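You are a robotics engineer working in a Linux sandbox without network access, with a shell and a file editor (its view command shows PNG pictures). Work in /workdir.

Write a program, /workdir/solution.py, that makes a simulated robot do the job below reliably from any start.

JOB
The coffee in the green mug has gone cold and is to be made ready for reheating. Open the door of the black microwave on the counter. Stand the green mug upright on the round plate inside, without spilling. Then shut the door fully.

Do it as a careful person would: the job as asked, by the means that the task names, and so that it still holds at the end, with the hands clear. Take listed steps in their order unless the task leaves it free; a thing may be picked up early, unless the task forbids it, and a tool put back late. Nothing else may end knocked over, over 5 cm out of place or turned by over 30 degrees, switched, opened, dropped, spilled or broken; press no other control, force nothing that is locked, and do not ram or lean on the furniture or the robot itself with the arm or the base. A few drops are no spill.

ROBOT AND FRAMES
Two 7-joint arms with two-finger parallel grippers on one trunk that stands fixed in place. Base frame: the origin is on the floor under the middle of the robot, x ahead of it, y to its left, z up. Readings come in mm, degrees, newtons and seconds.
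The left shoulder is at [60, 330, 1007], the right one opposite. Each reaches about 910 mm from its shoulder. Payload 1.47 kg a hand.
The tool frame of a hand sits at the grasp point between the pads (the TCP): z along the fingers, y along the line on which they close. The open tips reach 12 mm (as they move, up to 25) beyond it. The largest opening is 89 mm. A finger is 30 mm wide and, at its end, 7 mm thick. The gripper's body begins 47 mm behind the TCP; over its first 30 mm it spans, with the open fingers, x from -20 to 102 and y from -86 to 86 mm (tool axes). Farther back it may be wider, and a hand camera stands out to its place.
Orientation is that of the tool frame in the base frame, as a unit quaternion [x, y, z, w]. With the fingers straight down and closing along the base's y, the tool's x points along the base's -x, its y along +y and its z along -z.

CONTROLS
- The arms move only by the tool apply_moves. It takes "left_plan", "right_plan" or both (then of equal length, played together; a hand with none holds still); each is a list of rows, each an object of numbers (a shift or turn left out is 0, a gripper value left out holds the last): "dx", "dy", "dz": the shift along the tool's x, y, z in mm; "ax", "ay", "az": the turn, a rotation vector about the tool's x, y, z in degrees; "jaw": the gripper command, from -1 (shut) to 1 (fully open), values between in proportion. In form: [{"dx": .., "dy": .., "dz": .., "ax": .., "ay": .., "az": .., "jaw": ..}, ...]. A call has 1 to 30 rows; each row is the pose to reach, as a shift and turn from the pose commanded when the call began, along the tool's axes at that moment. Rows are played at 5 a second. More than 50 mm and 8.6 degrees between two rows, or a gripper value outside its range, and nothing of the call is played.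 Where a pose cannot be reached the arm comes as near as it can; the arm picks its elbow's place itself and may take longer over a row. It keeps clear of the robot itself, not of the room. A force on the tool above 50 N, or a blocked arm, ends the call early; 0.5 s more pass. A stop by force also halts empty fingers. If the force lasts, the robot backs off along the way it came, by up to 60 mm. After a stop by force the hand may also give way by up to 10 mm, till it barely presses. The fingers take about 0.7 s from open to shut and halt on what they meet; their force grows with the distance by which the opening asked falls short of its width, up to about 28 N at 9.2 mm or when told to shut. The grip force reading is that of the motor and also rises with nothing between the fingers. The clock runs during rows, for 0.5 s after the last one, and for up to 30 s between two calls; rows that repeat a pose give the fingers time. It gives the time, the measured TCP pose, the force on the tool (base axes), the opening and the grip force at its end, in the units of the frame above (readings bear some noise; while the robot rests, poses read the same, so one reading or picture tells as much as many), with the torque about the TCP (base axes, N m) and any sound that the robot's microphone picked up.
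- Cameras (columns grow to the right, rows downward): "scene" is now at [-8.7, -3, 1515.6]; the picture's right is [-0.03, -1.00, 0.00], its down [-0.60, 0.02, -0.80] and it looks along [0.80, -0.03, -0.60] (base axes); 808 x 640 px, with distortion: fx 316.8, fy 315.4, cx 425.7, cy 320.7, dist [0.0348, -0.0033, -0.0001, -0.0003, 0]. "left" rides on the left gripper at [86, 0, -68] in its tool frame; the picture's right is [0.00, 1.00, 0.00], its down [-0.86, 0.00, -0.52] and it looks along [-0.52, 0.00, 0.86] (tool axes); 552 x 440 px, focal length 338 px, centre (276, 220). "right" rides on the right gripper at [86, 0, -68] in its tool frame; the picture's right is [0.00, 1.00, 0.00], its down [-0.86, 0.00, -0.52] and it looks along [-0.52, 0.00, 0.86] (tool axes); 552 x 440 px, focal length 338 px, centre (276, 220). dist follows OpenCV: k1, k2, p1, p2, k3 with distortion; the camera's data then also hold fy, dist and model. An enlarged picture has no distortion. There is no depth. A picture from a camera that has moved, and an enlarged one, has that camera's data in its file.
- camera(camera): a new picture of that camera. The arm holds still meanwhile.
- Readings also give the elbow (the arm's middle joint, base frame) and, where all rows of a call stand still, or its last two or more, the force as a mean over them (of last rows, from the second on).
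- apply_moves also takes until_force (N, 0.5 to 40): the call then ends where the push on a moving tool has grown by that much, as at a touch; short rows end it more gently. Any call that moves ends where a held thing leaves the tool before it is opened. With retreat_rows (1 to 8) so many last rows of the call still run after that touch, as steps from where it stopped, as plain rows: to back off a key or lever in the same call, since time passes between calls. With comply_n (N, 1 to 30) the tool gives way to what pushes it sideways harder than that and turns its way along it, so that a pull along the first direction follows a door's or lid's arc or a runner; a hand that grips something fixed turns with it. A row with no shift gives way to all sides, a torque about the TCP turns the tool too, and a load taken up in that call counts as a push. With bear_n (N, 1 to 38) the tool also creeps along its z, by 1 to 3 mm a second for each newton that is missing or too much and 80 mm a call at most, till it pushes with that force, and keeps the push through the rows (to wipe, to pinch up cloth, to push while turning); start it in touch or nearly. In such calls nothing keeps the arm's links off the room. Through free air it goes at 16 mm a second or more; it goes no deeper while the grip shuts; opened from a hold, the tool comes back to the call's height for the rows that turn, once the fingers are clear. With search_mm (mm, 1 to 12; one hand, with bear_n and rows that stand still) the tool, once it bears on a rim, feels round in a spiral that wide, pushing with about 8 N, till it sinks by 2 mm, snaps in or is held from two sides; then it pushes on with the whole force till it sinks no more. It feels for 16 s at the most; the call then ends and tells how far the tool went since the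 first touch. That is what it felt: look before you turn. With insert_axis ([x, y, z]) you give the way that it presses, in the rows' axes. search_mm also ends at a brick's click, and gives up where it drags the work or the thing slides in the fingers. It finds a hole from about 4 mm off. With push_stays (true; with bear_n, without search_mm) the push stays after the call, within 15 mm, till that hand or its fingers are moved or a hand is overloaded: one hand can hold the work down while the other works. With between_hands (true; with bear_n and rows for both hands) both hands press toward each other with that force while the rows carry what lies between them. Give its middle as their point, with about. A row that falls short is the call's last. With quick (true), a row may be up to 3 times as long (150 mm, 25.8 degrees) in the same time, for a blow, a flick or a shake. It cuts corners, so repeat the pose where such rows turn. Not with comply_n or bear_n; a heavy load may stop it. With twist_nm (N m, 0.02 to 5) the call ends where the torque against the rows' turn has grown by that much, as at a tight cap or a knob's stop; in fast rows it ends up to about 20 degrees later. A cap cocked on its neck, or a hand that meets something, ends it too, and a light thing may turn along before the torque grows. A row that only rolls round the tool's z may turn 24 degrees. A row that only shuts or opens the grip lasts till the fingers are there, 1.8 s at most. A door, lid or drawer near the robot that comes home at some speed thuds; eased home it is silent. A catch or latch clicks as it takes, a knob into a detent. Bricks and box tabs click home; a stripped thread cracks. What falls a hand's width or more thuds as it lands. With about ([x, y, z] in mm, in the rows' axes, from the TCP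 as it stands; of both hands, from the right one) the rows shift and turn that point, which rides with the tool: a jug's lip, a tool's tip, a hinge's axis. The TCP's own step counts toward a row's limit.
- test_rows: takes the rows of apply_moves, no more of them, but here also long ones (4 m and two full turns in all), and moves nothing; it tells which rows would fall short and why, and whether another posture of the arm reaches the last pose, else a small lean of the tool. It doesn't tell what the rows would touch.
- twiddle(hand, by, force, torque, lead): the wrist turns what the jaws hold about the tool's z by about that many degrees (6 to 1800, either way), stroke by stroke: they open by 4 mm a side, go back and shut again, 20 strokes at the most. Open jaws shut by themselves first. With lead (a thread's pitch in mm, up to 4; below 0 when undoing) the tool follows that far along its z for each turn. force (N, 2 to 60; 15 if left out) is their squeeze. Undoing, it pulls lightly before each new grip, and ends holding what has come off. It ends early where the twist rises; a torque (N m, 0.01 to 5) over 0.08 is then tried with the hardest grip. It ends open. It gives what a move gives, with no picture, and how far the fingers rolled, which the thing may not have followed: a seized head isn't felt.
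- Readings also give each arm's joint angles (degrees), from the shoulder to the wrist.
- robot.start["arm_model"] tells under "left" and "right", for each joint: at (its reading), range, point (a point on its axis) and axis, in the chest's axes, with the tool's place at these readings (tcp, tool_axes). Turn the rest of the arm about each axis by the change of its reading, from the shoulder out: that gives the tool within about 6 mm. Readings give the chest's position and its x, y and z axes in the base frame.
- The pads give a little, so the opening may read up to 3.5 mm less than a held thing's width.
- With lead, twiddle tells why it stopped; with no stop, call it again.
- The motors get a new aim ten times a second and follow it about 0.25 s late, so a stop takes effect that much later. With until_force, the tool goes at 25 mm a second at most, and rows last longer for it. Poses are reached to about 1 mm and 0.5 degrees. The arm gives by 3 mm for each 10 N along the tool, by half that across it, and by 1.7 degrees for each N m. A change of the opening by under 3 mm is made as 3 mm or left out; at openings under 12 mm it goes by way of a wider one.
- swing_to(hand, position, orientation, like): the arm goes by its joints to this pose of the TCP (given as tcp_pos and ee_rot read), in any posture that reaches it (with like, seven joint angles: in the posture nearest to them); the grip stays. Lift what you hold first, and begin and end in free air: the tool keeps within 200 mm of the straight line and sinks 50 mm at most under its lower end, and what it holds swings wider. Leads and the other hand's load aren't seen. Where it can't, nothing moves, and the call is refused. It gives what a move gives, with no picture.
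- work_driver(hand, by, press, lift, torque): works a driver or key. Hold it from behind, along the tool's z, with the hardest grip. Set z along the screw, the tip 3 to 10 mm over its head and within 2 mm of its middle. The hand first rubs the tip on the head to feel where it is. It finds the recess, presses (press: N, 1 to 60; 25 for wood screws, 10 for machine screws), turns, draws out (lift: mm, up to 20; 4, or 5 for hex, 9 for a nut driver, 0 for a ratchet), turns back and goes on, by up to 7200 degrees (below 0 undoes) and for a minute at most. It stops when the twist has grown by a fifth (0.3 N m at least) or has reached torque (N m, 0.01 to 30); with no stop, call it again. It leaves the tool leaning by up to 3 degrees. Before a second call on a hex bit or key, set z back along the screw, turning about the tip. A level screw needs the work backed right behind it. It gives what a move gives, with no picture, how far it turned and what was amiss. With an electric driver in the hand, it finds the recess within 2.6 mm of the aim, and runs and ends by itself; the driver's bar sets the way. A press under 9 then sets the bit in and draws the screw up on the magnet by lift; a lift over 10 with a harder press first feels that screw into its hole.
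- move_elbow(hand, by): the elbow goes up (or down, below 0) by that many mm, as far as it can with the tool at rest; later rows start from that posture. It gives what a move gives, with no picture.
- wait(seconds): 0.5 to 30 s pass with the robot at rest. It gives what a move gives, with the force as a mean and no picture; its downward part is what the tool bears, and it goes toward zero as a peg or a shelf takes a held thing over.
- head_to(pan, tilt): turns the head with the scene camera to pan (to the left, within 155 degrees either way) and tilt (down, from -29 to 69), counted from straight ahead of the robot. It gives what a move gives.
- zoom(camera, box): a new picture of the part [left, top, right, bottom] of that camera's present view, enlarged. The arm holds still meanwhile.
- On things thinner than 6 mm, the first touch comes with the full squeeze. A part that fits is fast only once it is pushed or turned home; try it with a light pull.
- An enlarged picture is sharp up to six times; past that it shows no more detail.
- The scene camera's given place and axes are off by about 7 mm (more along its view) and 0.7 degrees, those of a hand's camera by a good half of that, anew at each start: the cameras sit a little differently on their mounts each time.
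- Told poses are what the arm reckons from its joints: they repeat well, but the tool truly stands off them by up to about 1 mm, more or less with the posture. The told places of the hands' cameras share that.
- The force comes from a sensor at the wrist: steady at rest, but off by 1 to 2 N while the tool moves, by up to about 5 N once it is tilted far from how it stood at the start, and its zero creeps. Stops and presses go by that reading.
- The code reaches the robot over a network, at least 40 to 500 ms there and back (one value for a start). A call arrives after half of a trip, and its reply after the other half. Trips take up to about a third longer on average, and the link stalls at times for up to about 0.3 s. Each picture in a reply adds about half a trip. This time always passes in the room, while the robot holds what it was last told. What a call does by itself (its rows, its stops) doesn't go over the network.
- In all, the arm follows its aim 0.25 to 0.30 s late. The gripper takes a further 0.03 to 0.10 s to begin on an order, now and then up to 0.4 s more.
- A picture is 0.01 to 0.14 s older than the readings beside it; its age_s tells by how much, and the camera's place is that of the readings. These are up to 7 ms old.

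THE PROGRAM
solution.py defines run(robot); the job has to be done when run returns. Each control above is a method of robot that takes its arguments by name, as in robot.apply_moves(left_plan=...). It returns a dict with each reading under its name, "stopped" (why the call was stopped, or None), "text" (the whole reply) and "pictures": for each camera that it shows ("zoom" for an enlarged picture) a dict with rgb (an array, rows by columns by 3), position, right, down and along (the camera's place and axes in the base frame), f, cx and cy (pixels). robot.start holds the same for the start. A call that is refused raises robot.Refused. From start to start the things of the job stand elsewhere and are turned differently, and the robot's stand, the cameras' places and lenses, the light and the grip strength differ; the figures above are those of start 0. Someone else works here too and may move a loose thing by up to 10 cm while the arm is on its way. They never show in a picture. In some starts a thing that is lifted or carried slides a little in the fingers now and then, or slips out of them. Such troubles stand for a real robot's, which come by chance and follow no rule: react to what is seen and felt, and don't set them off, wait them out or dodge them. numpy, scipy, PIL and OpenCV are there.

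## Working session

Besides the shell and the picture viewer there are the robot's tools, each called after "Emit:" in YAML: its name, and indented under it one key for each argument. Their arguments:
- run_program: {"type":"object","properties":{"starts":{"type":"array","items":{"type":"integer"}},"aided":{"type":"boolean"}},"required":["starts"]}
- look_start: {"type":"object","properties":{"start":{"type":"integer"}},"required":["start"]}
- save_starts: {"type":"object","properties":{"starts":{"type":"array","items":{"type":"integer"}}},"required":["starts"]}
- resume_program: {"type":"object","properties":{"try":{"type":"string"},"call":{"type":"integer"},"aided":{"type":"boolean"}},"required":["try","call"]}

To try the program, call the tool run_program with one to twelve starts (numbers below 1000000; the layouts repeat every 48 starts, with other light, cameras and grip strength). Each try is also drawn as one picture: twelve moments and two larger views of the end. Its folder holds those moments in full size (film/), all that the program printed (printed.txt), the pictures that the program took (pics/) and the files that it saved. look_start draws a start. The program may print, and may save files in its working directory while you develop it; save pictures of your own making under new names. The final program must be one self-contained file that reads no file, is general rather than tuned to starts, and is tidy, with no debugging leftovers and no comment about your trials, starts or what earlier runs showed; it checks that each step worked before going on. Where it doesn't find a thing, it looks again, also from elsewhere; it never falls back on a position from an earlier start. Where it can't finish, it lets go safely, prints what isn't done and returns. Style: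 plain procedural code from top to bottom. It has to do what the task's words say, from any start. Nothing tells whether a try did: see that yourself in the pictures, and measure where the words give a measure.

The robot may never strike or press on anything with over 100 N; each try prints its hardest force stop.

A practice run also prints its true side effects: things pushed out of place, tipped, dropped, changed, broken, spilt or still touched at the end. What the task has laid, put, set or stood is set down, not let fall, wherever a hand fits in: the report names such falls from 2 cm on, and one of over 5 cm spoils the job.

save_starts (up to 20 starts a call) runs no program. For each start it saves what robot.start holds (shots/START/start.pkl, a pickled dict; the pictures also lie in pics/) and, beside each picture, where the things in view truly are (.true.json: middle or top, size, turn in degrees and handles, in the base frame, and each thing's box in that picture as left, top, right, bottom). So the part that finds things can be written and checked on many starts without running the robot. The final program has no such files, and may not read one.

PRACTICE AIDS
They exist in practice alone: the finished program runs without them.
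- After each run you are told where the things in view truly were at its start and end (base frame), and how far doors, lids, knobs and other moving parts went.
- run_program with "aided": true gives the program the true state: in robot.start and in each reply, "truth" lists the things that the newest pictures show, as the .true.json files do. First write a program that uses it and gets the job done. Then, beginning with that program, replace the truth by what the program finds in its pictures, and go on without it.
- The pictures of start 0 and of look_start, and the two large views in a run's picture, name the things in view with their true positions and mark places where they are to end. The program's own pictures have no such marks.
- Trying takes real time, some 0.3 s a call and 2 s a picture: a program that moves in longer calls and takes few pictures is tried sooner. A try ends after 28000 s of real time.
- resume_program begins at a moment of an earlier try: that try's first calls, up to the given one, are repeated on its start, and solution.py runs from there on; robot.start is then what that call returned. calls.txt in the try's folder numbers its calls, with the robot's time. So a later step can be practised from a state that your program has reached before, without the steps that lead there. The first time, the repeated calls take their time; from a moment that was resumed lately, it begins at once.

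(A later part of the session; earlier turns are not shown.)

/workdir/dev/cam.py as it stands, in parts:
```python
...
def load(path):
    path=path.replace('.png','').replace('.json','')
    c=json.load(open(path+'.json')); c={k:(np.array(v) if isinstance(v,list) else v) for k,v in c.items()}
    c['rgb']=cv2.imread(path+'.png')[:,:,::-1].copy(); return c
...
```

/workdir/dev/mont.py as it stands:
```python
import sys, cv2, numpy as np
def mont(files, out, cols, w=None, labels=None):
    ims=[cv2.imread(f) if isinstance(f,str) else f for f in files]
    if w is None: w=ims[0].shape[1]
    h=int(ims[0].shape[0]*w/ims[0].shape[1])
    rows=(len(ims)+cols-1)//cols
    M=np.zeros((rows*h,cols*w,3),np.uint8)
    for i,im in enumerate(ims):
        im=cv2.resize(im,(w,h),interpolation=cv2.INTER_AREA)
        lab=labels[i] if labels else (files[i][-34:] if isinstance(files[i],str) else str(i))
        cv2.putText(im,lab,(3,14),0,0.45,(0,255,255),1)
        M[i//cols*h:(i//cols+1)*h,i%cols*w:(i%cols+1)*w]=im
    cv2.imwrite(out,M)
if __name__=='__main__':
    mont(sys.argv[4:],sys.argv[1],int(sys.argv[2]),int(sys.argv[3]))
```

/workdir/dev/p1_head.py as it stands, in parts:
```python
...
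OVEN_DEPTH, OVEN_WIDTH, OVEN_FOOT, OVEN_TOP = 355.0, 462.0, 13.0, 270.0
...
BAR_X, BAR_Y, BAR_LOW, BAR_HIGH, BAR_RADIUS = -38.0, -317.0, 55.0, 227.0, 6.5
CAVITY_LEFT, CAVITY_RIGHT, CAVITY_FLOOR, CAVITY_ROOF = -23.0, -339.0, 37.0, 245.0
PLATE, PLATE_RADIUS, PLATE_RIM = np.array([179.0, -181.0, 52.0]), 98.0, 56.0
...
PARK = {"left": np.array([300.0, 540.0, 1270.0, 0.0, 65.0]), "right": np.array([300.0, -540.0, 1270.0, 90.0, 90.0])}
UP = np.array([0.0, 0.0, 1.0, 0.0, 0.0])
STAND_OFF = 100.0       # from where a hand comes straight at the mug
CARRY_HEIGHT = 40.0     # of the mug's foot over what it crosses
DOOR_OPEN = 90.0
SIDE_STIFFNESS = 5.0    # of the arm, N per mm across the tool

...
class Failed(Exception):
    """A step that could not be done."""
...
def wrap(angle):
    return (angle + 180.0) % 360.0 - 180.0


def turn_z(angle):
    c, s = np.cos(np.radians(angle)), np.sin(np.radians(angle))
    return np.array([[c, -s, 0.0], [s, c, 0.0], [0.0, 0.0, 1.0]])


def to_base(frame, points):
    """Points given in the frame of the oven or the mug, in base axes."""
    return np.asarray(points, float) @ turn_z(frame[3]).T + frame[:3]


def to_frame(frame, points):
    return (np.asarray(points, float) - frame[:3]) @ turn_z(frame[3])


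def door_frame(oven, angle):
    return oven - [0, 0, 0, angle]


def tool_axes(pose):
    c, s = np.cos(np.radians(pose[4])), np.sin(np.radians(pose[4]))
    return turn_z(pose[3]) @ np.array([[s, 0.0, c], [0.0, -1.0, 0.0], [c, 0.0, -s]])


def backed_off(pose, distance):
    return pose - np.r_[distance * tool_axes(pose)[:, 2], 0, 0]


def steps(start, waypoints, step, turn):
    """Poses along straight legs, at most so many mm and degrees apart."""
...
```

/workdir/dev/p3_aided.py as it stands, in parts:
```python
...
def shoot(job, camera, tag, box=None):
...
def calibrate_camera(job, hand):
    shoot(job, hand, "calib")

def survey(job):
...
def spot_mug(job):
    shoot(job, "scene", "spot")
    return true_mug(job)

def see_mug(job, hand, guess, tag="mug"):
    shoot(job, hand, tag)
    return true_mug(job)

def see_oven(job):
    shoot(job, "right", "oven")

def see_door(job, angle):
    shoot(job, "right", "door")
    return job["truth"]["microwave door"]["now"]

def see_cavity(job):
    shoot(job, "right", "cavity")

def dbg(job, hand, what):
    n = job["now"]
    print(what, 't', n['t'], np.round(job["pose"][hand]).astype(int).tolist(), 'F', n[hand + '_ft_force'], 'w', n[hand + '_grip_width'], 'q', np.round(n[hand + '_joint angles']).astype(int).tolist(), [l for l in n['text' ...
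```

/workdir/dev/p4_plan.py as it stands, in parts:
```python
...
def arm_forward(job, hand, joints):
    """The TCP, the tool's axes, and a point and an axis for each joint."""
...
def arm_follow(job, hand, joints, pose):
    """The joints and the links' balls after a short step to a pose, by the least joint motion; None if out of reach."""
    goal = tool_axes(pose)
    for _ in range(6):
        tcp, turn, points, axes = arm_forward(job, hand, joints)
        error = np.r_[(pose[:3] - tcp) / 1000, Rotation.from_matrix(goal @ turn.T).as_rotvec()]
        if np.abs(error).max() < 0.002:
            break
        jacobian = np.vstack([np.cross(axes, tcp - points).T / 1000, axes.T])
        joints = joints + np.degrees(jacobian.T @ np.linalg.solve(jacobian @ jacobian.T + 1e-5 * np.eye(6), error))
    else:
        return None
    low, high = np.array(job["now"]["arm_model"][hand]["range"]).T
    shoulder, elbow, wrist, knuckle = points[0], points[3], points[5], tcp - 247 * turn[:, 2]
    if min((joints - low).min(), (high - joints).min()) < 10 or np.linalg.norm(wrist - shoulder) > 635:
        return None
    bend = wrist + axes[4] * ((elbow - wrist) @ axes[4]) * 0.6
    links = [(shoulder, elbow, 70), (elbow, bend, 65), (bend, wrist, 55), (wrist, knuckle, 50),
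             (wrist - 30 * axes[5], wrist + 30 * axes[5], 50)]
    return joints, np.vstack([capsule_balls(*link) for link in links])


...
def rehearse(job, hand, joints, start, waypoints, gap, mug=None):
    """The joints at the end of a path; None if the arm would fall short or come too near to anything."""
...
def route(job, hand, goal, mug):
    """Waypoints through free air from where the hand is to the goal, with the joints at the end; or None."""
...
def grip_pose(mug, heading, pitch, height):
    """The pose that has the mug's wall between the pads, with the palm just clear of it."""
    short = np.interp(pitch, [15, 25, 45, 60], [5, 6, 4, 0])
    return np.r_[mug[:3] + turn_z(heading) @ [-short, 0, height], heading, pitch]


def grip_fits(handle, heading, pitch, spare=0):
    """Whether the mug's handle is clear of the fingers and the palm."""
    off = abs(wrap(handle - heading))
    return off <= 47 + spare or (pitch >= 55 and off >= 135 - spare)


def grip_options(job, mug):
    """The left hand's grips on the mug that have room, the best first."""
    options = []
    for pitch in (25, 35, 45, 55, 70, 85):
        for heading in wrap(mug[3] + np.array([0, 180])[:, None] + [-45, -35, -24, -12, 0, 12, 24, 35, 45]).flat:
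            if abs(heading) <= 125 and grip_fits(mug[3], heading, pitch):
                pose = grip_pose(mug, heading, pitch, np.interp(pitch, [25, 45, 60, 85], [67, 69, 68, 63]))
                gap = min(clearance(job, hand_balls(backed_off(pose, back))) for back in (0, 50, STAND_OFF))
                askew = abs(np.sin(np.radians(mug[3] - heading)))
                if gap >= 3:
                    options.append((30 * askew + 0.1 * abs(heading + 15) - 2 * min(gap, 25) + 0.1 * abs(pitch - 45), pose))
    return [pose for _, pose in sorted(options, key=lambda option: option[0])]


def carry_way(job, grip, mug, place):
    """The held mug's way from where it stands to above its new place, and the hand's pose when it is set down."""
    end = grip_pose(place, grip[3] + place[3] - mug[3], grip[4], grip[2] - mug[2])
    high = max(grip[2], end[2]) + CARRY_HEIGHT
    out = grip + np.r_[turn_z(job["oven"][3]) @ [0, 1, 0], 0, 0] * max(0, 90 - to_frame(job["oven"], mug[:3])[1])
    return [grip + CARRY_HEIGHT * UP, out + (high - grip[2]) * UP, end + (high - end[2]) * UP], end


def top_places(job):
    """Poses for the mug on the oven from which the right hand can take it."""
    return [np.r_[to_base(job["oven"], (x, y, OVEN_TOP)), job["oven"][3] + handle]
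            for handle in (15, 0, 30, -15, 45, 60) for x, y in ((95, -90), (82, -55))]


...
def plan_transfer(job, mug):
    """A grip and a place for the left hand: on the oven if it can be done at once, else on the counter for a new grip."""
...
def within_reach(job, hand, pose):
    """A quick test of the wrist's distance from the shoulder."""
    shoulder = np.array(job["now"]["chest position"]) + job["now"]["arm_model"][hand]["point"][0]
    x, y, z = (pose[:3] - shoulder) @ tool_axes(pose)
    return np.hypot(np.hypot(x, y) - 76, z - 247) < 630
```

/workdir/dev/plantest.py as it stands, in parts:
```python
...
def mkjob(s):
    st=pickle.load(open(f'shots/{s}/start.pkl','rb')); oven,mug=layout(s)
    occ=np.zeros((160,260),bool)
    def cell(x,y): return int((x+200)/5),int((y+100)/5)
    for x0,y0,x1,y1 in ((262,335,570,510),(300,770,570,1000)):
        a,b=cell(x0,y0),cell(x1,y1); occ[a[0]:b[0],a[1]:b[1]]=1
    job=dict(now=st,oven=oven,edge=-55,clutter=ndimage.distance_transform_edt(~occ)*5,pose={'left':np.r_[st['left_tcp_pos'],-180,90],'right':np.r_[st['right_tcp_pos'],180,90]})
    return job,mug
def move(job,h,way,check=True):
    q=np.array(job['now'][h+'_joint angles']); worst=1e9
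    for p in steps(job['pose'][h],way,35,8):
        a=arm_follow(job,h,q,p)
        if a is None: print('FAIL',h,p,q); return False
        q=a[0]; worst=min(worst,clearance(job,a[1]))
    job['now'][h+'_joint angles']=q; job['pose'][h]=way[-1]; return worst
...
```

```bash
cd /workdir; cat > dev/build.sh <<'E'
#!/bin/sh
cd /workdir; cat dev/p1_head.py dev/p2_move.py dev/${1:-p3_aided.py} dev/p4_plan.py dev/p5_main.py > solution.py; python3 -m py_compile solution.py
E
chmod +x dev/build.sh
cat > /tmp/t1.py <<'E'
exec(open('dev/plantest.py').read().split("if __name__")[0])
job,mug=mkjob(1); p=job['pose']['left']
move(job,'left',[np.r_[300,p[1]+100,1270,-150,90],np.r_[300,540,1270,-30,90],PARK['left']])
for pitch in (15,20,25,35):
  for h in (-60,-45,-30,-15,0):
    for z in (55,67):
      mug=np.r_[to_base(job['oven'],(30,300,0)),0]
      grip=grip_pose(mug,-10,pitch,z)
      c=route(job,'left',backed_off(grip,100),mug)
      if not c: print(pitch,'noroute'); continue
      q=rehearse(job,'left',c[1],backed_off(grip,100),[grip],3)
      place=np.r_[to_base(job['oven'],(82,-55,270)),h+10]
      way,end=carry_way(job,grip,mug,place)
      print(pitch,h,z,within_reach(job,'left',way[-1]),rehearse(job,'left',q,grip,way+[end],3))
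E
OMP_NUM_THREADS=1 python3 /tmp/t1.py; grep -n "491" -r runs/*/printed.txt | head -3; ls runs
```

```text
15 -60 55 True [ 160.  -54. -103.   68.  -13.   24.  -41.]
15 -60 67 True None
15 -45 55 True None
15 -45 67 True None
15 -30 55 True None
15 -30 67 True None
15 -15 55 True None
15 -15 67 True None
15 0 55 True None
15 0 67 True None
20 -60 55 True None
20 -60 67 False None
20 -45 55 True None
20 -45 67 True None
20 -30 55 True None
20 -30 67 True None
20 -15 55 True None
20 -15 67 True None
20 0 55 True None
20 0 67 True [ 72.  53. -78.  65.  32.  27.  21.]
25 -60 55 False None
25 -60 67 False None
25 -45 55 True None
25 -45 67 True None
25 -30 55 True None
25 -30 67 True None
25 -15 55 True None
25 -15 67 True None
25 0 55 True [ 70.  50. -72.  62.  27.  32.  22.]
25 0 67 False [ 68.  50. -72.  60.  26.  34.  23.]
35 -60 55 False None
35 -60 67 False None
35 -45 55 False None
35 -45 67 False None
35 -30 55 False None
35 -30 67 False None
35 -15 55 False None
35 -15 67 False None
35 0 55 False None
35 0 67 False None
004_start0
005_start0
006_start0
007_start107
007_start11
007_start155
007_start203
007_start251
007_start299
007_start347
007_start395
007_start443
007_start491
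007_start539
007_start59
008_start2
```

```bash
cd /workdir; cat > /tmp/t1.py <<'E'
exec(open('dev/plantest.py').read().split("if __name__")[0])
job,mug=mkjob(1); p=job['pose']['left']
m=job['now']['arm_model']['left']
for k in m: print(k,np.round(np.array(m[k]),2).tolist())
move(job,'left',[np.r_[300,p[1]+100,1270,-150,90],np.r_[300,540,1270,-30,90],PARK['left']])
def follow(q,start,way):
    for pose in steps(start,way,35,8):
        goal=tool_axes(pose)
        for _ in range(6):
            tcp,turn,points,axes=arm_forward(job,'left',q)
            error=np.r_[(pose[:3]-tcp)/1000,Rotation.from_matrix(goal@turn.T).as_rotvec()]
            J=np.vstack([np.cross(axes,tcp-points).T/1000,axes.T])
            q=q+np.degrees(J.T@np.linalg.solve(J@J.T+1e-5*np.eye(6),error))
        print(pose,q,round(np.linalg.norm(points[5]-points[0])),round(np.abs(error).max(),4))
mug=np.r_[to_base(job['oven'],(30,300,0)),0]
grip=grip_pose(mug,-10,20,60)
c=route(job,'left',backed_off(grip,100),mug)
q=rehearse(job,'left',c[1],backed_off(grip,100),[grip],3)
place=np.r_[to_base(job['oven'],(82,-55,270)),-20]
way,end=carry_way(job,grip,mug,place)
follow(q,grip,way+[end])
E
OMP_NUM_THREADS=1 python3 /tmp/t1.py
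```

```text
at [70.55, -24.05, -27.79, 99.49, -11.51, 101.99, -137.65]
range [[-175.0, 175.0], [-116.0, 118.0], [-175.0, 175.0], [-3.0, 181.0], [-175.0, 175.0], [-95.0, 178.0], [-175.0, 175.0]]
point [[60.0, 330.0, 0.0], [60.0, 330.0, 0.0], [20.2, 442.6, 267.6], [57.4, 410.8, 286.5], [303.2, 205.8, 431.1], [303.2, 205.8, 431.1], [359.4, 155.1, 333.9]]
axis [[0.0, 0.0, -1.0], [0.94, 0.33, 0.0], [0.14, -0.38, -0.91], [0.69, 0.7, -0.19], [-0.72, 0.66, -0.2], [0.68, 0.74, 0.01], [-0.0, -0.01, 1.0]]Traceback (most recent call last):
    return bound(*args, **kwds)
numpy._core._exceptions._UFuncOutputCastingError: Cannot cast ufunc 'multiply' output from dtype('float64') to dtype('bool') with casting rule 'same_kind'

During handling of the above exception, another exception occurred:

Traceback (most recent call last):
  File "/tmp/t1.py", line 4, in <module>
    for k in m: print(k,np.round(np.array(m[k]),2).tolist())
                        ~~~~~~~~^^^^^^^^^^^^^^^^^^
numpy._core._exceptions._UFuncOutputCastingError: Cannot cast ufunc 'multiply' output from dtype('float64') to dtype('bool') with casting rule 'same_kind'
```

```bash
cd /workdir; sed -i 's/^for k in m: print.*/print(list(m))/' /tmp/t1.py; OMP_NUM_THREADS=1 python3 /tmp/t1.py
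```

```text
['at', 'range', 'point', 'axis', 'slides', 'tcp', 'tool_axes']
[709. 329. 980. -10.  20.] [ 127.  -35. -123.  129.    1.  -38.  -32.] 391 0.0
[ 709.  329. 1000.  -10.   20.] [ 125.  -32. -121.  129.    2.  -35.  -30.] 392 0.0
[ 709.  329. 1034.  -10.   20.] [ 122.  -27. -117.  129.    2.  -30.  -28.] 394 0.0
[ 709.  329. 1068.  -10.   20.] [ 117.  -23. -112.  127.    2.  -25.  -24.] 400 0.0
[ 709.  329. 1101.  -10.   20.] [ 110.  -20. -106.  126.    1.  -20.  -21.] 408 0.0
[ 709.  329. 1135.  -10.   20.] [103. -17. -99. 123.   0. -15. -19.] 418 0.0
[ 709.  329. 1169.  -10.   20.] [ 96. -16. -92. 120.  -0. -10. -17.] 431 0.0
[ 709.  329. 1202.  -10.   20.] [ 90. -15. -85. 117.  -0.  -5. -15.] 446 0.0
[ 709.  329. 1236.  -10.   20.] [ 85. -14. -80. 112.  -0.   1. -14.] 463 0.0
[ 709.  329. 1270.  -10.   20.] [ 82. -13. -77. 107.  -0.   6. -13.] 481 0.0
[ 713.  297. 1270.  -12.   20.] [ 88. -11. -81. 106.   2.   6. -14.] 485 0.0
[ 718.  265. 1270.  -14.   20.] [ 98.  -9. -88. 105.   4.   6. -14.] 491 0.0
[ 723.  233. 1270.  -15.   20.] [ 112.   -9. -100.  103.    4.    6.  -13.] 498 0.0
[ 728.  201. 1270.  -17.   20.] [ 127.   -9. -112.  101.   -1.    6.   -8.] 506 0.0
[ 733.  168. 1270.  -19.   20.] [ 139.  -11. -121.   98.   -8.    6.   -2.] 515 0.0
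[ 737.  136. 1270.  -21.   20.] [ 148.  -13. -129.   95.  -14.    7.    4.] 527 0.0
[ 742.  104. 1270.  -23.   20.] [ 157.  -16. -134.   91.  -19.    8.    8.] 540 0.0
[ 747.   72. 1270.  -25.   20.] [ 164.  -19. -138.   86.  -24.   10.   11.] 554 0.0
[ 752.   40. 1270.  -26.   20.] [ 170.  -23. -141.   81.  -27.   12.   13.] 568 0.0
[ 756.    8. 1270.  -28.   20.] [ 176.  -27. -143.   75.  -30.   14.   15.] 584 0.0
[ 761.  -24. 1270.  -30.   20.] [ 181.  -31. -144.   68.  -32.   17.   15.] 600 0.0
[ 761.  -24. 1250.  -30.   20.] [ 181.  -31. -145.   72.  -33.   13.   16.] 591 0.0
[ 761.  -24. 1230.  -30.   20.] [ 181.  -30. -147.   75.  -34.   10.   19.] 584 0.0
```

```bash
cd /workdir; grep -l test_rows dev/*.py; grep -h -i -A3 "row" runs/004_start0/printed.txt runs/005_start0/printed.txt runs/006_start0/printed.txt | cut -c1-400 | head -30; cat dev/iktest.py | head -30
```

```text
dict_keys(['microwave door', 'mug', 'microwave power dial', 'microwave timer dial'])
right t 3.0 aim [ 330 -560 1250] at [329.8, -560.4, 1250.0] F [0.5, -0.1, 0.3] M [0.02, 0.1, -0.02] w 88.8 0.1 q [-42.9, -35.8, -6.1, 111.6, 15.2, 80.5, -38.1] el [-38.0, -246.0, 1275.1] STOP None pics []
left t 5.7 aim [ 330  560 1250] at [329.3, 560.3, 1249.9] F [-1.8, 1.5, -0.3] M [-0.19, -0.25, -0.13] w 88.8 0.1 q [-49.9, -35.6, -2.3, 111.4, 18.7, 81.5, -41.0] el [-24.1, 232.9, 1276.1] STOP None pics []
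t: 6.8
import sys; sys.path.insert(0,'dev')
from kin import *; from base import frame
np.set_printoptions(precision=1,suppress=True,linewidth=150)
st=pickle.load(open('shots/0/start.pkl','rb'))
def jac(h,q):
    p,R,P,A=fk(st,h,q); return p,R,np.vstack([np.cross(A,p-P).T/1000,A.T]),P
def follow(h,q,p1,R1,k=0,rest=None,W=np.ones(7)):
    q=np.array(q,float); p0,R0,_,_=jac(h,q); rv=Rot.from_matrix(R0.T@R1).as_rotvec()
    n=int(np.ceil(max(np.linalg.norm(p1-p0)/40,np.degrees(np.linalg.norm(rv))/7)))*2
    for i in range(1,n+1):
        pt=p0+(p1-p0)*i/n; Rt=R0@Rot.from_rotvec(rv*i/n).as_matrix()
        for it in range(3):
            p,R,J,P=jac(h,q); e=np.r_[(pt-p)/1000,Rot.from_matrix(Rt@R.T).as_rotvec()]
            Jp=(W[:,None]*J.T)@np.linalg.inv(J@(W[:,None]*J.T)+1e-5*np.eye(6)); dq=np.degrees(Jp@e)
            if it==0 and k: dq+=k*(np.eye(7)-Jp@J)@(rest-q)
            q+=dq
    return q,P[3]
cases=[('left',st['left_joint angles'],[300,520,1260],frame(0,90,True),[74.0, -53.8, -35.4, 81.1, -43.7, 137.8, -164.1]),
('right',st['right_joint angles'],[576,-339,1240],frame(0,80,True),[126.7, -20.6, -104.5, 61.5, -23.8, 101.9, -167.6]),
('right',[126.7, -20.6, -104.5, 61.5, -23.8, 101.9, -167.6],[586,-339,1170],frame(0,80,True),[109.0, -21.5, -90.7, 80.7, -24.6, 88.7, -165.1]),
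('right',[61.9, 2.7, -6.5, 67.9, -6.8, 117.0, -42.6],[300,-450,1260],frame(0,80,True),[74.4, -60.5, -25.2, 95.0, -40.8, 129.1, -150.2]),
('left',[-49.8, -35.6, -2.2, 111.4, 18.6, 81.5, -41.1],[534,308,1235],frame(0,30),[-37.7, -42.5, 31.8, 132.3, 46.6, 29.4, -30.1]),
('left',[-37.7, -42.5, 31.8, 132.3, 46.6, 29.4, -30.1],[634,308,1195],frame(0,45),[-58.0, -19.3, 52.5, 110.6, 26.4, 37.7, -15.4]),
('left',[-58.0, -19.3, 52.5, 110.6, 26.4, 37.7, -15.4],[534,178,1085],frame(-40,0),[-16.7, -23.3, 20.7, 151.1, 133.3, 56.1, -139.2]),
('right',[83.0, -23.1, -46.1, 113.6, -26.2, 57.4, -98.7],[514,-212,1010],frame(15,-15),[125.6, -85.1, -107.4, 157.2, -29.2, -91.4, -78.5]),
('right',[125.6, -85.1, -107.4, 157.2, -29.2, -91.4, -78.5],[584,-212,1010],frame(15,5),[122.4, -75.0, -90.2, 149.6, 9.2, -75.7, -77.8])]
for h,q,p,R,qt in cases:
    print(h,np.array(qt)); print('   ',*follow(h,q,np.array(p,float),R))
```

```bash
cd /workdir; cat > dev/p2_move.py <<'E'
# ---------------------------------------------------------------- moving

def note(job, reply):
    """Take in the readings of a reply."""
    job["now"].update(reply)
    for hand in ("left", "right"):
        axes = hand_axes(job, hand)
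        heading = np.degrees(np.arctan2(axes[0, 1], -axes[1, 1]))
        ahead = turn_z(heading)[:, 0]
        pitch = np.degrees(np.arctan2(-axes[2, 2], axes[:, 2] @ ahead))
        before = job["pose"][hand][3]
        job["pose"][hand] = np.r_[job["now"][hand + "_tcp_pos"], before + wrap(heading - before), pitch]
    return reply


def hand_axes(job, hand):
    return Rotation.from_quat(job["now"][hand + "_ee_rot"]).as_matrix()


def force(job, hand):
    return np.array(job["now"][hand + "_ft_force"])


def plan_of(job, hand, poses):
    """The rows that lead the hand from where it is through the poses."""
    axes, rows = hand_axes(job, hand), []
    for pose in poses:
        shift = axes.T @ (pose[:3] - job["pose"][hand][:3])
        spin = Rotation.from_matrix(axes.T @ tool_axes(pose)).as_rotvec(degrees=True)
        rows.append(dict(zip(("dx", "dy", "dz", "ax", "ay", "az"), np.r_[shift, spin].tolist())))
    return {hand + "_plan": rows}


def move(job, hand, waypoints, step=40.0, turn=8.0, **options):
    """Move along straight legs. Returns why the move was stopped, or None."""
    poses = steps(job["pose"][hand], waypoints, step, turn)
    while poses:
        batch = []
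        while poses and len(batch) < 30 and abs(poses[0][3] - job["pose"][hand][3]) < 160:
            batch.append(poses.pop(0))
        reply = note(job, job["robot"].apply_moves(**plan_of(job, hand, batch), **options))
        if reply["stopped"]:
            return reply["stopped"]
        miss = job["pose"][hand] - batch[-1]
        if np.linalg.norm(miss[:3]) > 15 or np.abs(miss[3:]).max() > 5:
            return "the arm fell short"
    return None


def travel(job, hand, waypoints, step=40.0, turn=8.0):
    """A move through free air, which nothing may stop."""
    stopped = move(job, hand, waypoints, step, turn)
    if stopped:
        raise Failed(f"the {hand} hand did not get through ({stopped})")


def reachable(job, hand, waypoints):
    """Whether the robot itself finds that the arm can follow the waypoints."""
    reply = job["robot"].test_rows(**plan_of(job, hand, steps(job["pose"][hand], waypoints, 150, 30)[:30]))
    print("TEST", [k for k in reply if not k.startswith(("left", "right"))], reply["stopped"], reply["text"][:600])
    return True


def set_jaws(job, hand, command):
    """Open or shut the fingers. Returns their opening."""
    note(job, job["robot"].apply_moves(**{hand + "_plan": [{"jaw": command}]}))
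    return job["now"][hand + "_grip_width"]


def park(job, hand):
    """Up and out to the side, clear of the counter and of the head's view."""
    pose, goal = job["pose"][hand], PARK[hand]
    high = pose + max(goal[2] - pose[2], 0) * UP
    back = np.r_[(high[:2] + goal[:2]) / 2, goal[2], (high[3:] + goal[3:]) / 2]
    travel(job, hand, [high, back, goal])


E
python3 - <<'E'
p='/workdir/dev/p4_plan.py'; s=open(p).read()
old=s[s.index('    goal = tool_axes(pose)\n    for _ in range(6)'):s.index('    shoulder, elbow, wrist, knuckle')]
new='''    goal = tool_axes(pose)
    low, high = np.array(job["now"]["arm_model"][hand]["range"]).T
    for _ in range(7):
        tcp, turn, points, axes = arm_forward(job, hand, joints)
        error = np.r_[(pose[:3] - tcp) / 1000, Rotation.from_matrix(goal @ turn.T).as_rotvec()]
        if np.abs(error).max() < 0.002:
            break
        jacobian = np.vstack([np.cross(axes, tcp - points).T / 1000, axes.T])
        eased = jacobian * np.clip(np.minimum(joints - low, high - joints) / 25, 0.05, 1) ** 2
        joints = joints + np.degrees(eased.T @ np.linalg.solve(jacobian @ eased.T + 1e-5 * np.eye(6), error))
    else:
        return None
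'''
s=s.replace(old,new).replace('(high - joints).min()) < 10 or','(high - joints).min()) < 2 or')
s=s.replace("for pitch in (25, 35, 45, 55, 70, 85):","for pitch in (18, 25, 35, 45, 55, 70, 85):").replace("np.interp(pitch, [25, 45, 60, 85], [67, 69, 68, 63])","np.interp(pitch, [18, 25, 45, 60, 85], [58, 65, 69, 68, 63])")
s=s.replace("for handle in (15, 0, 30, -15, 45, 60) for x, y","for handle in (15, 0, 30, -15, 45, 60) for x, y")
open(p,'w').write(s)
E
OMP_NUM_THREADS=1 python3 dev/plantest.py 1 0 5 41 42 37 28 7 43 16 27 23
```

```text
1 rel [ 93. 356.   0. 105.]  | g [60. 18.] gap 41 -> [ 95. -90. 270.  15.] az -30 0.1s [  8. -45. -28. 103. -13.  93. -20.]
0 rel [156. 321.   0.  -2.]  | g [-2. 25.] gap 47 -> [ 82. -55. 270.   0.] az 0 0.1s [ -6. -41. -24. 104.  -4.  92. -29.]
5 rel [125.  78.   0. -41.]  | g [-41.  25.] gap 33 -> [ 82. -55. 270. -15.] az -15 0.1s 
41 rel [  40.  154.    0. -114.]  | g [-79.  25.] gap 47 -> [ 82. -55. 270. -15.] az 20 0.1s 
42 rel [46. 57.  0.  9.]  | g [-36.  25.] gap 9 -> [ 95. -90. 270.  15.] az -30 0.0s 
37 rel [ 19.  52.   0. 122.]  | g [-103.   55.] gap 4 -> [ 30. 220.   0. 330.] az 105 0.1s | g [-30.  45.] gap 51 -> [ 82. -55. 270.   0.] az 0 0.1s 
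28 rel [  50.   76.    0. -152.]  | g [-107.   18.] gap 41 -> [ 95. -90. 270. -15.] az 30 0.1s 
7 rel [22. 85.  0. 55.]  | g [10. 18.] gap 10 -> [ 95. -90. 270.  15.] az -30 0.1s 
43 rel [  25.   86.    0. -116.]  | g [-92.  25.] gap 47 -> [ 82. -55. 270.  15.] az 39 0.1s 
16 rel [   1.  524.    0. -110.]  | g [94. 70.] gap 50 -> [  30.  180.    0. -330.] az -126 0.3s | g [30. 45.] gap 51 -> [ 82. -55. 270.  15.] az 15 0.0s 
27 rel [101. 521.   0.  81.]  | g [81. 35.] gap 49 -> [ 95. -90. 270.  15.] az 15 0.1s 
23 rel [ 18. 435.   0. -46.]  | g [-46.  45.] gap 51 -> [ 95. -90. 270.  15.] az 15 0.1s 
```

```bash
cd /workdir; python3 - <<'E'
p='/workdir/dev/p1_head.py'; s=open(p).read()
s=s.replace('DOOR_OPEN = 90.0\nSIDE_STIFFNESS = 5.0    # of the arm, N per mm across the tool','DOOR_OPEN = 86.0\nOVER_DOOR = OVEN_TOP + 38  # the height at which the fingers cross the door\nSTIFFNESS = 4.5         # of the arm, N per mm across the tool')
open(p,'w').write(s)
E
cat > dev/p5_main.py <<'E'
# ---------------------------------------------------------------- the mug

def holds_mug(job, hand):
    return 70 < job["now"][hand + "_grip_width"] < 83


def take_mug(job, hand, mug, grip):
    """From the stand-off, come at the mug and grip it. Returns the mug's pose as gripped, or None with the hand backed off."""
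    height = grip[2] - mug[2]
    for back in (55, 0):
        seen = see_mug(job, hand, mug)
        if seen is None or np.linalg.norm(seen[:2] - mug[:2]) > 15 or not grip_fits(seen[3], grip[3], grip[4], 8):
            break
        mug = np.r_[seen[:3], mug[3] + wrap(seen[3] - mug[3])]
        grip = grip_pose(mug, grip[3], grip[4], height)
        way = [backed_off(grip, back + 40), backed_off(grip, back)]
        if move(job, hand, way, 10, until_force=7) and np.linalg.norm(job["pose"][hand][:3] - grip[:3]) > 6:
            break
    else:
        set_jaws(job, hand, -1)
        dbg(job, hand, "gripped")
        if holds_mug(job, hand):
            return mug
        set_jaws(job, hand, 1)
    travel(job, hand, [backed_off(grip, STAND_OFF)], 20)
    return None


def set_down(job, hand, level, height):
    """Lower the mug, gripped that high over its foot, until the surface at that level bears it; let go and back off."""
    pose = job["pose"][hand]
    move(job, hand, [np.r_[pose[:2], level + height - 10, pose[3:]]], 3, until_force=4)
    dbg(job, hand, "down")
    set_jaws(job, hand, 1)
    travel(job, hand, [backed_off(job["pose"][hand], STAND_OFF)], 20)


def transfer(job, hand, mug, way, level, slack):
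    """Carry the gripped mug along the way and stand it on the surface at that level.

    If it sinks in the fingers by more than the slack or meets something, it is put back. Returns whether it got there.
    """
    height = gripped = job["pose"][hand][2] - mug[2]
    see_held(job, hand, mug, height)
    for leg, pose in enumerate(way):
        inside = to_frame(job["oven"], pose[:3])[0] > 0 > to_frame(job["oven"], pose[:3])[1] and pose[2] < job["oven"][2] + CAVITY_ROOF
        stopped = move(job, hand, [pose], 10, 5, until_force=8) if inside else move(job, hand, [pose], 20, 5)
        dbg(job, hand, "carried")
        if not holds_mug(job, hand):
            travel(job, hand, [job["pose"][hand] + 50 * UP])
            set_jaws(job, hand, 1)
            return False
        height = see_held(job, hand, mug, height)
        if stopped or (height - gripped > slack and leg < len(way) - 1):
            travel(job, hand, way[:max(leg, 1)][::-1], 20, 5)
            set_down(job, hand, mug[2], height)
            return False
    set_down(job, hand, level, height)
    return True


def look_from_above(job, mug):
    """Bring the left hand's camera over the mug. Returns the mug's pose as seen from there, or None."""
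    for back, heading, pitch in ((170, -10, 50), (190, -35, 45), (190, 15, 45), (220, -20, 35)):
        found = route(job, "left", backed_off(grip_pose(mug, heading, pitch, 60), back), mug)
        if found:
            travel(job, "left", found[0][:-2] + found[0][-1:])
            return see_mug(job, "left", mug, "above")
    return None


def stage_mug(job):
    """With the left hand, stand the mug on top of the oven. Returns its pose there."""
    for _ in range(8):
        park(job, "left")
        mug = spot_mug(job)
        if mug is not None:
            mug = look_from_above(job, mug)
        plan = None if mug is None else plan_transfer(job, mug)
        if plan is None:
            continue
        coming, grip, place = plan
        print("plan", np.round(mug), np.round(grip), np.round(place))
        reachable(job, "left", coming + [grip] + carry_way(job, grip, mug, place)[0])
        travel(job, "left", coming)
        mug = take_mug(job, "left", mug, grip)
        if mug is None:
            continue
        way, end = carry_way(job, job["pose"]["left"], mug, place)
        if transfer(job, "left", mug, way, place[2], 22) and place[2] > job["oven"][2] + OVEN_TOP / 2:
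            mug = see_mug(job, "left", place, "placed")
            if mug is not None:
                park(job, "left")
                return mug
    raise Failed("the mug could not be fetched")


def oven_pose(job, x, y, z, heading, pitch):
    return np.r_[to_base(job["oven"], (x, y, z)), job["oven"][3] + heading, pitch]


def load_mug(job, mug):
    """With the right hand, take the mug from the top of the oven and stand it on the plate."""
    oven = job["oven"]
    hub = oven_pose(job, -130, -190, 350, 30, 45)
    for _ in range(4):
        travel(job, "right", [hub])
        mug = see_mug(job, "right", mug, "hub")
        heading = oven[3] + np.clip(wrap(mug[3] - oven[3]), 15, 35)
        grip = grip_pose(mug, heading, 15, 27)
        travel(job, "right", [backed_off(grip, STAND_OFF) + 20 * UP, backed_off(grip, STAND_OFF)])
        gripped = take_mug(job, "right", mug, grip)
        if gripped is None:
            continue
        mug, start = gripped, job["pose"]["right"]
        way = [start + CARRY_HEIGHT * UP, oven_pose(job, -85, PLATE[1], start[2] - oven[2] + CARRY_HEIGHT, 0, 15),
               oven_pose(job, -85, PLATE[1], 103, 0, 15), oven_pose(job, PLATE[0] - 5, PLATE[1], 103, 0, 15)]
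        if transfer(job, "right", mug, way, oven[2] + PLATE[2], 15):
            break
    else:
        raise Failed("the mug could not be put in")
    print("inside", see_mug(job, "right", np.r_[to_base(oven, PLATE), oven[3]], "inside"))
    travel(job, "right", [way[2]])
    see_cavity(job)
    travel(job, "right", [way[1], hub])


# ---------------------------------------------------------------- the door

def bar_pose(job, angle, height=BAR_HIGH - 22, out=0.0):
    """The right hand's pose over the top of the door's bar, with the door at that angle."""
    door = door_frame(job["oven"], angle)
    return np.r_[to_base(door, (BAR_X - out, BAR_Y, height)), door[3] + 180, 100]


def grip_bar(job, angle):
    set_jaws(job, "right", 0.1)
    travel(job, "right", [bar_pose(job, angle, OVER_DOOR, 15)])
    angle = see_door(job, angle)
    travel(job, "right", [bar_pose(job, angle, 260)])
    zero = force(job, "right")
    move(job, "right", [bar_pose(job, angle)], 10, until_force=8)
    set_jaws(job, "right", -1)
    dbg(job, "right", "bar")
    return angle, zero


def swing_door(job, start, end, zero):
    """Lead the gripped bar round the hinge, giving way to what the door does not let the hand do."""
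    count = int(np.ceil(abs(end - start) / 15))
    log = []
    for _ in range(count):
        pose, hinge = job["pose"]["right"], job["oven"][:3]
        along = turn_z(pose[3])[:, 1]
        give = along * ((force(job, "right") - zero) @ along) / STIFFNESS
        turns = np.linspace(0, (start - end) / count, 5)[1:]
        stopped = move(job, "right", [np.r_[hinge + turn_z(turn) @ (pose[:3] + give - hinge), pose[3] + turn, pose[4]] for turn in turns], 25)
        log.append(np.round((force(job, "right") - zero) @ turn_z(job["pose"]["right"][3])).astype(int).tolist())
        if stopped: print("swing", stopped)
    dbg(job, "right", f"swung {log}")


def leave_bar(job, angle):
    set_jaws(job, "right", 0.1)
    travel(job, "right", [bar_pose(job, angle, OVER_DOOR, 15)], 20)
    print("door", see_door(job, angle))
    set_jaws(job, "right", 1)


def open_door(job):
    travel(job, "right", [bar_pose(job, 0, OVER_DOOR + 50, 30)])
    angle, zero = grip_bar(job, 0)
    pulls = []
    for k in range(1, 12):
        move(job, "right", [job["pose"]["right"] + [-2, 0, 0, 0, 0]], 2)
        pulls.append((round(job["oven"][0] - 38 - job["pose"]["right"][0], 1), job["now"]["right_ft_force"][0]))
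        if pulls[-1][0] > 8: break
    print("pull", np.array(pulls).tolist())
    swing_door(job, 2, DOOR_OPEN, zero)
    leave_bar(job, DOOR_OPEN)


def shut_door(job):
    angle, zero = grip_bar(job, DOOR_OPEN)
    swing_door(job, angle, 3, zero)
    pulls = []
    for k in range(1, 20):
        move(job, "right", [job["pose"]["right"] + [2, -0.2, 0, 0, 0]], 2)
        pulls.append((round(float(job["oven"][0] - 38 - job["pose"]["right"][0]), 1), job["now"]["right_ft_force"][0], *[l for l in job["now"]["text"].split("\n") if "click" in l or "ound" in l]))
        if pulls[-1][1] < -30: break
    print("push", pulls)
    leave_bar(job, 0)


def run(robot):
    job = {"robot": robot, "now": {}, "pose": {"left": np.r_[0, 0, 0, -180.0, 90], "right": np.r_[0, 0, 0, 180.0, 90]}}
    note(job, robot.start)
    try:
        for hand in ("right", "left"):
            park(job, hand)
            calibrate_camera(job, hand)
        survey(job)
        travel(job, "right", [oven_pose(job, -130, -290, 390, 170, 100)])
        see_oven(job)
        park(job, "right")
        mug = stage_mug(job)
        open_door(job)
        load_mug(job, mug)
        shut_door(job)
        park(job, "right")
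        shoot(job, "scene", "end")
    except Failed as reason:
        dbg(job, "right", "fail"); dbg(job, "left", "fail")
        print("Not done:", reason)
E
python3 - <<'E'
p='/workdir/dev/p3_aided.py'; s=open(p).read()
s=s.replace('def see_oven(job):','''def see_held(job, hand, mug, height):
    seen = see_mug(job, hand, mug, "held")
    return height if seen is None else job["pose"][hand][2] - seen[2]

def see_oven(job):''')
s=s.replace("if not l.startswith(('head', 'chest'))]","if not l.startswith(('head', 'chest')) and 'joints allow' not in l]").replace("[l for l in n['text']","[l[:70] for l in n['text']")
open(p,'w').write(s)
E
dev/build.sh
```

```text
(no output)
```

Emit:
run_program:
  starts: [2]
  aided: true

```text
start 2: the program ran to its end; ended at 160 s after 112 calls; force stops 0; side effects: none; picture: runs/009_start2/film.png
truly, at the start (base frame, mm): microwave door middle [548.0, -144.0, 1041.0], turned to 0.0 degrees (shut 0.0, open 100.0); mug middle [671.0, 155.0, 947.0], turned -30.0 degrees; microwave power dial middle [520.0, -374.0, 1094.0], turned to 180.0 degrees (shut 0.0, open 180.0); microwave timer dial middle [520.0, -374.0, 997.0], turned to 0.0 degrees (shut 0.0, open 300.0)
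truly, at the end (base frame, mm): microwave door middle [548.0, -144.0, 1041.0], turned to 0.0 degrees (shut 0.0, open 100.0); mug middle [729.0, -161.0, 999.0], turned -17.0 degrees; microwave power dial middle [520.0, -374.0, 1094.0], turned to 180.0 degrees (shut 0.0, open 180.0); microwave timer dial middle [520.0, -374.0, 997.0], turned to 0.0 degrees (shut 0.0, open 300.0)
truly, parts that move: microwave door turns from 0 (shut) to 100 (open) degrees: 0 at the start, 0 to 85.7 on the way, 0 at the end; microwave power dial turns from 0 (shut) to 180 (open) degrees: 180 at the start, 180 to 180 on the way, 180 at the end; microwave timer dial turns from 0 (shut) to 300 (open) degrees: 0 at the start, 0 to 0 on the way, 0 at the end; coffee machine switch turns from -7 (shut) to 7 (open) degrees: -7 at the start, -7 to -7 on the way, -7 at the end; microwave turntable turns from 0 (shut) to 90 (open) degrees: 0 at the start, 0 to 0 on the way, -0 at the end; coffee machine lid turns from 0 (shut) to 100 (open) degrees: -0 at the start, -0 to -0 on the way, -0 at the end
plan [655. 164. 900. -30.] [651. 166. 969. -30.  45.] [ 616.  -27. 1170.    0.]
TEST ['stopped', 'text', 'every row is in reach', 'truth', 'pictures'] None every row is in reach
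gripped t 30.6 [651, 167, 968, -30, 45] F [-0.1, 0.0, 0.4] w 77.2 q [30, 9, -12, 122, 63, 11, -70] []
carried t 31.7 [651, 168, 1008, -30, 45] F [-0.3, -0.4, -3.7] w 77.2 q [32, 5, -16, 121, 48, 14, -56] []
carried t 35.3 [650, 169, 1279, -30, 45] F [-0.5, -0.2, -3.2] w 77.2 q [28, 0, -17, 85, 17, 53, -24] []
carried t 38.0 [612, -27, 1279, 0, 45] F [0.0, -0.4, -2.9] w 77.2 q [51, 17, -12, 63, -26, 66, 43] []
down t 42.0 [612, -28, 1239, -1, 45] F [-0.4, -0.6, -1.5] w 77.2 q [51, 13, -12, 74, -28, 59, 47] ['stopped in row 16 (left hand): the force on the tool changed by as muc']
bar t 58.8 [496, -289, 1105, 180, 100] F [0.2, -1.0, 0.3] w 12.0 q [79, -34, -54, 112, -32, 81, -149] []
pull [[0.1, 3.0], [0.7, 9.3], [1.0, 14.9], [2.2, 18.8], [11.7, -11.1]]
swung [[-2, -3, 0], [0, 3, -2], [-1, 1, -3], [-1, -1, -4], [-1, -1, -7], [-1, -2, -6]] t 71.8 [215, 42, 1105, 96, 100] F [1.7, -0.9, -6.1] w 12.0 q [58, -7, 11, 100, -3, 95, -27] []
door 85.7
gripped t 89.2 [613, -30, 1197, 14, 15] F [2.5, -2.8, 1.1] w 77.2 q [-57, -24, 76, 122, -18, -12, 40] []
carried t 90.3 [613, -30, 1237, 15, 15] F [2.9, -1.8, -2.9] w 77.2 q [-50, -20, 70, 118, -18, -5, 38] []
carried t 93.4 [449, -154, 1236, 0, 15] F [2.4, -1.8, -2.5] w 77.2 q [-9, -55, 30, 149, -13, 10, 38] []
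carried t 97.7 [449, -154, 1003, 0, 15] F [2.9, -2.0, -2.8] w 77.2 q [20, -32, 16, 160, -119, 33, 142] []
carried t 108.8 [708, -155, 1003, 0, 15] F [2.6, -1.9, -3.2] w 77.2 q [12, 15, 6, 112, -140, 28, 147] []
down t 111.3 [708, -155, 984, 0, 15] F [2.4, -2.1, -2.3] w 77.2 q [12, 17, 6, 113, -141, 30, 148] ['stopped in row 9 (right hand): the force on the tool changed by as muc']
inside [ 710.83020964 -155.44493761  952.          -17.        ]
bar t 127.6 [215, 42, 1105, 94, 100] F [1.7, -0.5, -0.6] w 12.0 q [89, -7, -17, 100, -6, 96, -23] []
swung [[1, -1, 0], [0, 0, 0], [-1, 0, 0], [0, -1, -2], [0, 1, -3], [-3, 0, -3]] t 136.9 [481, -287, 1105, 177, 100] F [2.7, -0.2, -3.5] w 12.0 q [104, -60, -52, 111, -55, 103, -127] []
push [(14.4, 1.5), (13.2, -2.7), (12.5, -5.3), (11.4, -8.5), (10.5, -11.6), (9.6, -14.6), (8.4, -16.6), (4.9, -14.5), (3.3, -14.2, 'heard: click'), (1.4, -15.1), (0.2, -17.4), (-0.8, -21.7), (-1.0, -27.2), (-1.3, -32.9)]
door 0.0
```

View /workdir/runs/009_start2/film.png

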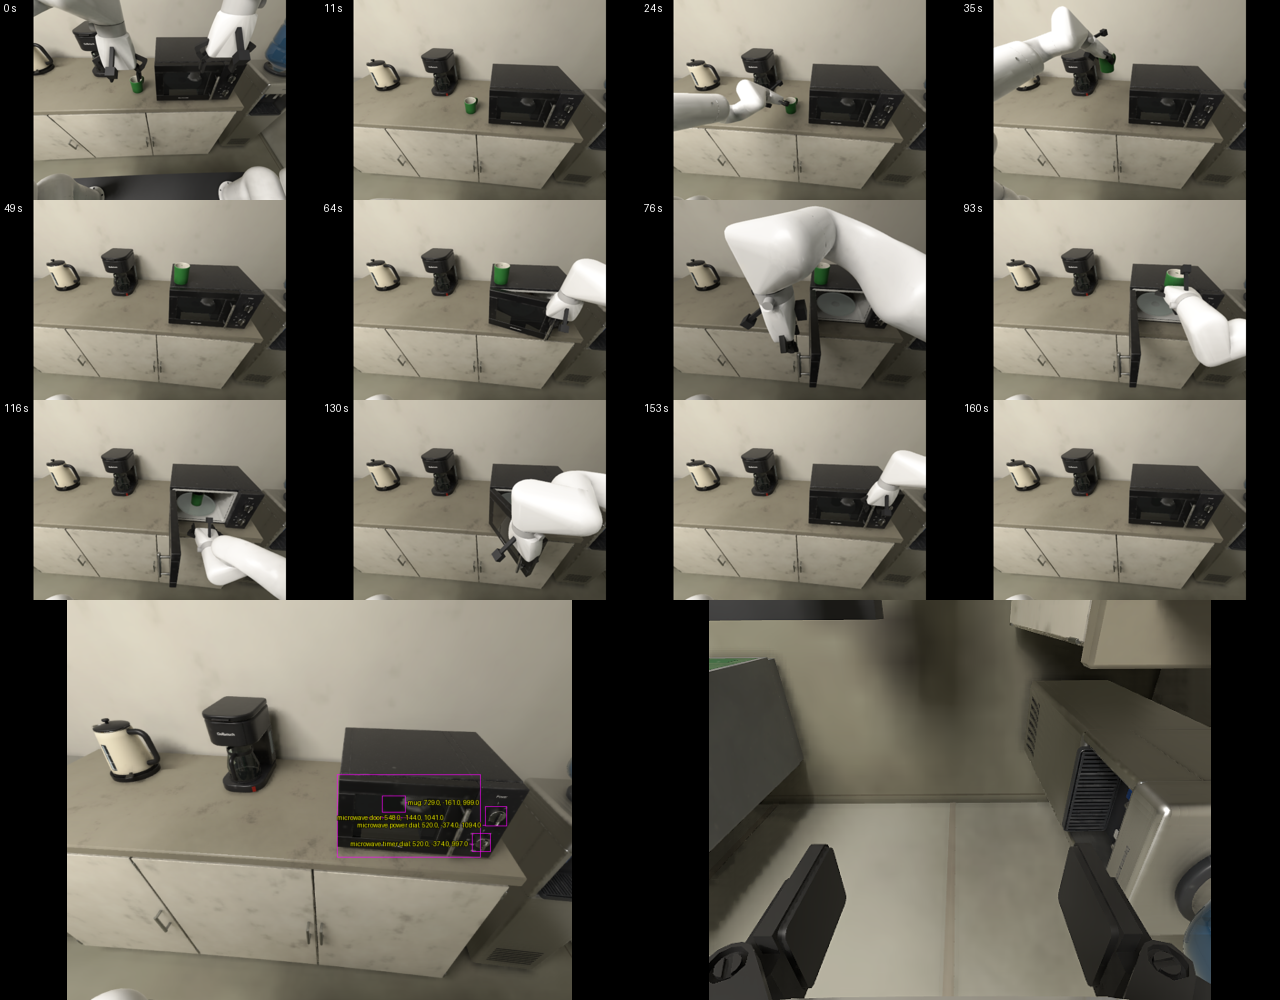

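```bash
cd /workdir; ls runs/009_start2/pics/*.png | wc -l; python3 dev/mont.py /tmp/m.png 6 300 $(ls runs/009_start2/pics/*.png | tail -n +4); python3 -c "
import pickle
print([(i,l['tag']) for i,l in enumerate(pickle.load(open('runs/009_start2/log.pkl','rb')))])"; ls runs/009_start2/pics/*.png | xargs -n1 basename | tr '\n' ' '
```

```text
32
[(0, 'calib'), (1, 'calib'), (2, 'survey'), (3, 'oven_zoom'), (4, 'oven'), (5, 'spot'), (6, 'above'), (7, 'mug'), (8, 'mug'), (9, 'held'), (10, 'held'), (11, 'held'), (12, 'held'), (13, 'placed'), (14, 'door'), (15, 'door'), (16, 'hub'), (17, 'mug'), (18, 'mug'), (19, 'held'), (20, 'held'), (21, 'held'), (22, 'held'), (23, 'held'), (24, 'inside'), (25, 'cavity'), (26, 'door'), (27, 'door'), (28, 'end')]
000_left.png 000_right.png 000_scene.png 002_right.png 006_left.png 008_scene.png 009_zoom.png 011_right.png 015_scene.png 017_left.png 021_left.png 023_left.png 027_left.png 029_left.png 032_left.png 034_left.png 039_left.png 045_right.png 067_right.png 070_right.png 073_right.png 075_right.png 079_right.png 081_right.png 084_right.png 086_right.png 089_right.png 093_right.png 096_right.png 101_right.png 131_right.png 134_scene.png 
```

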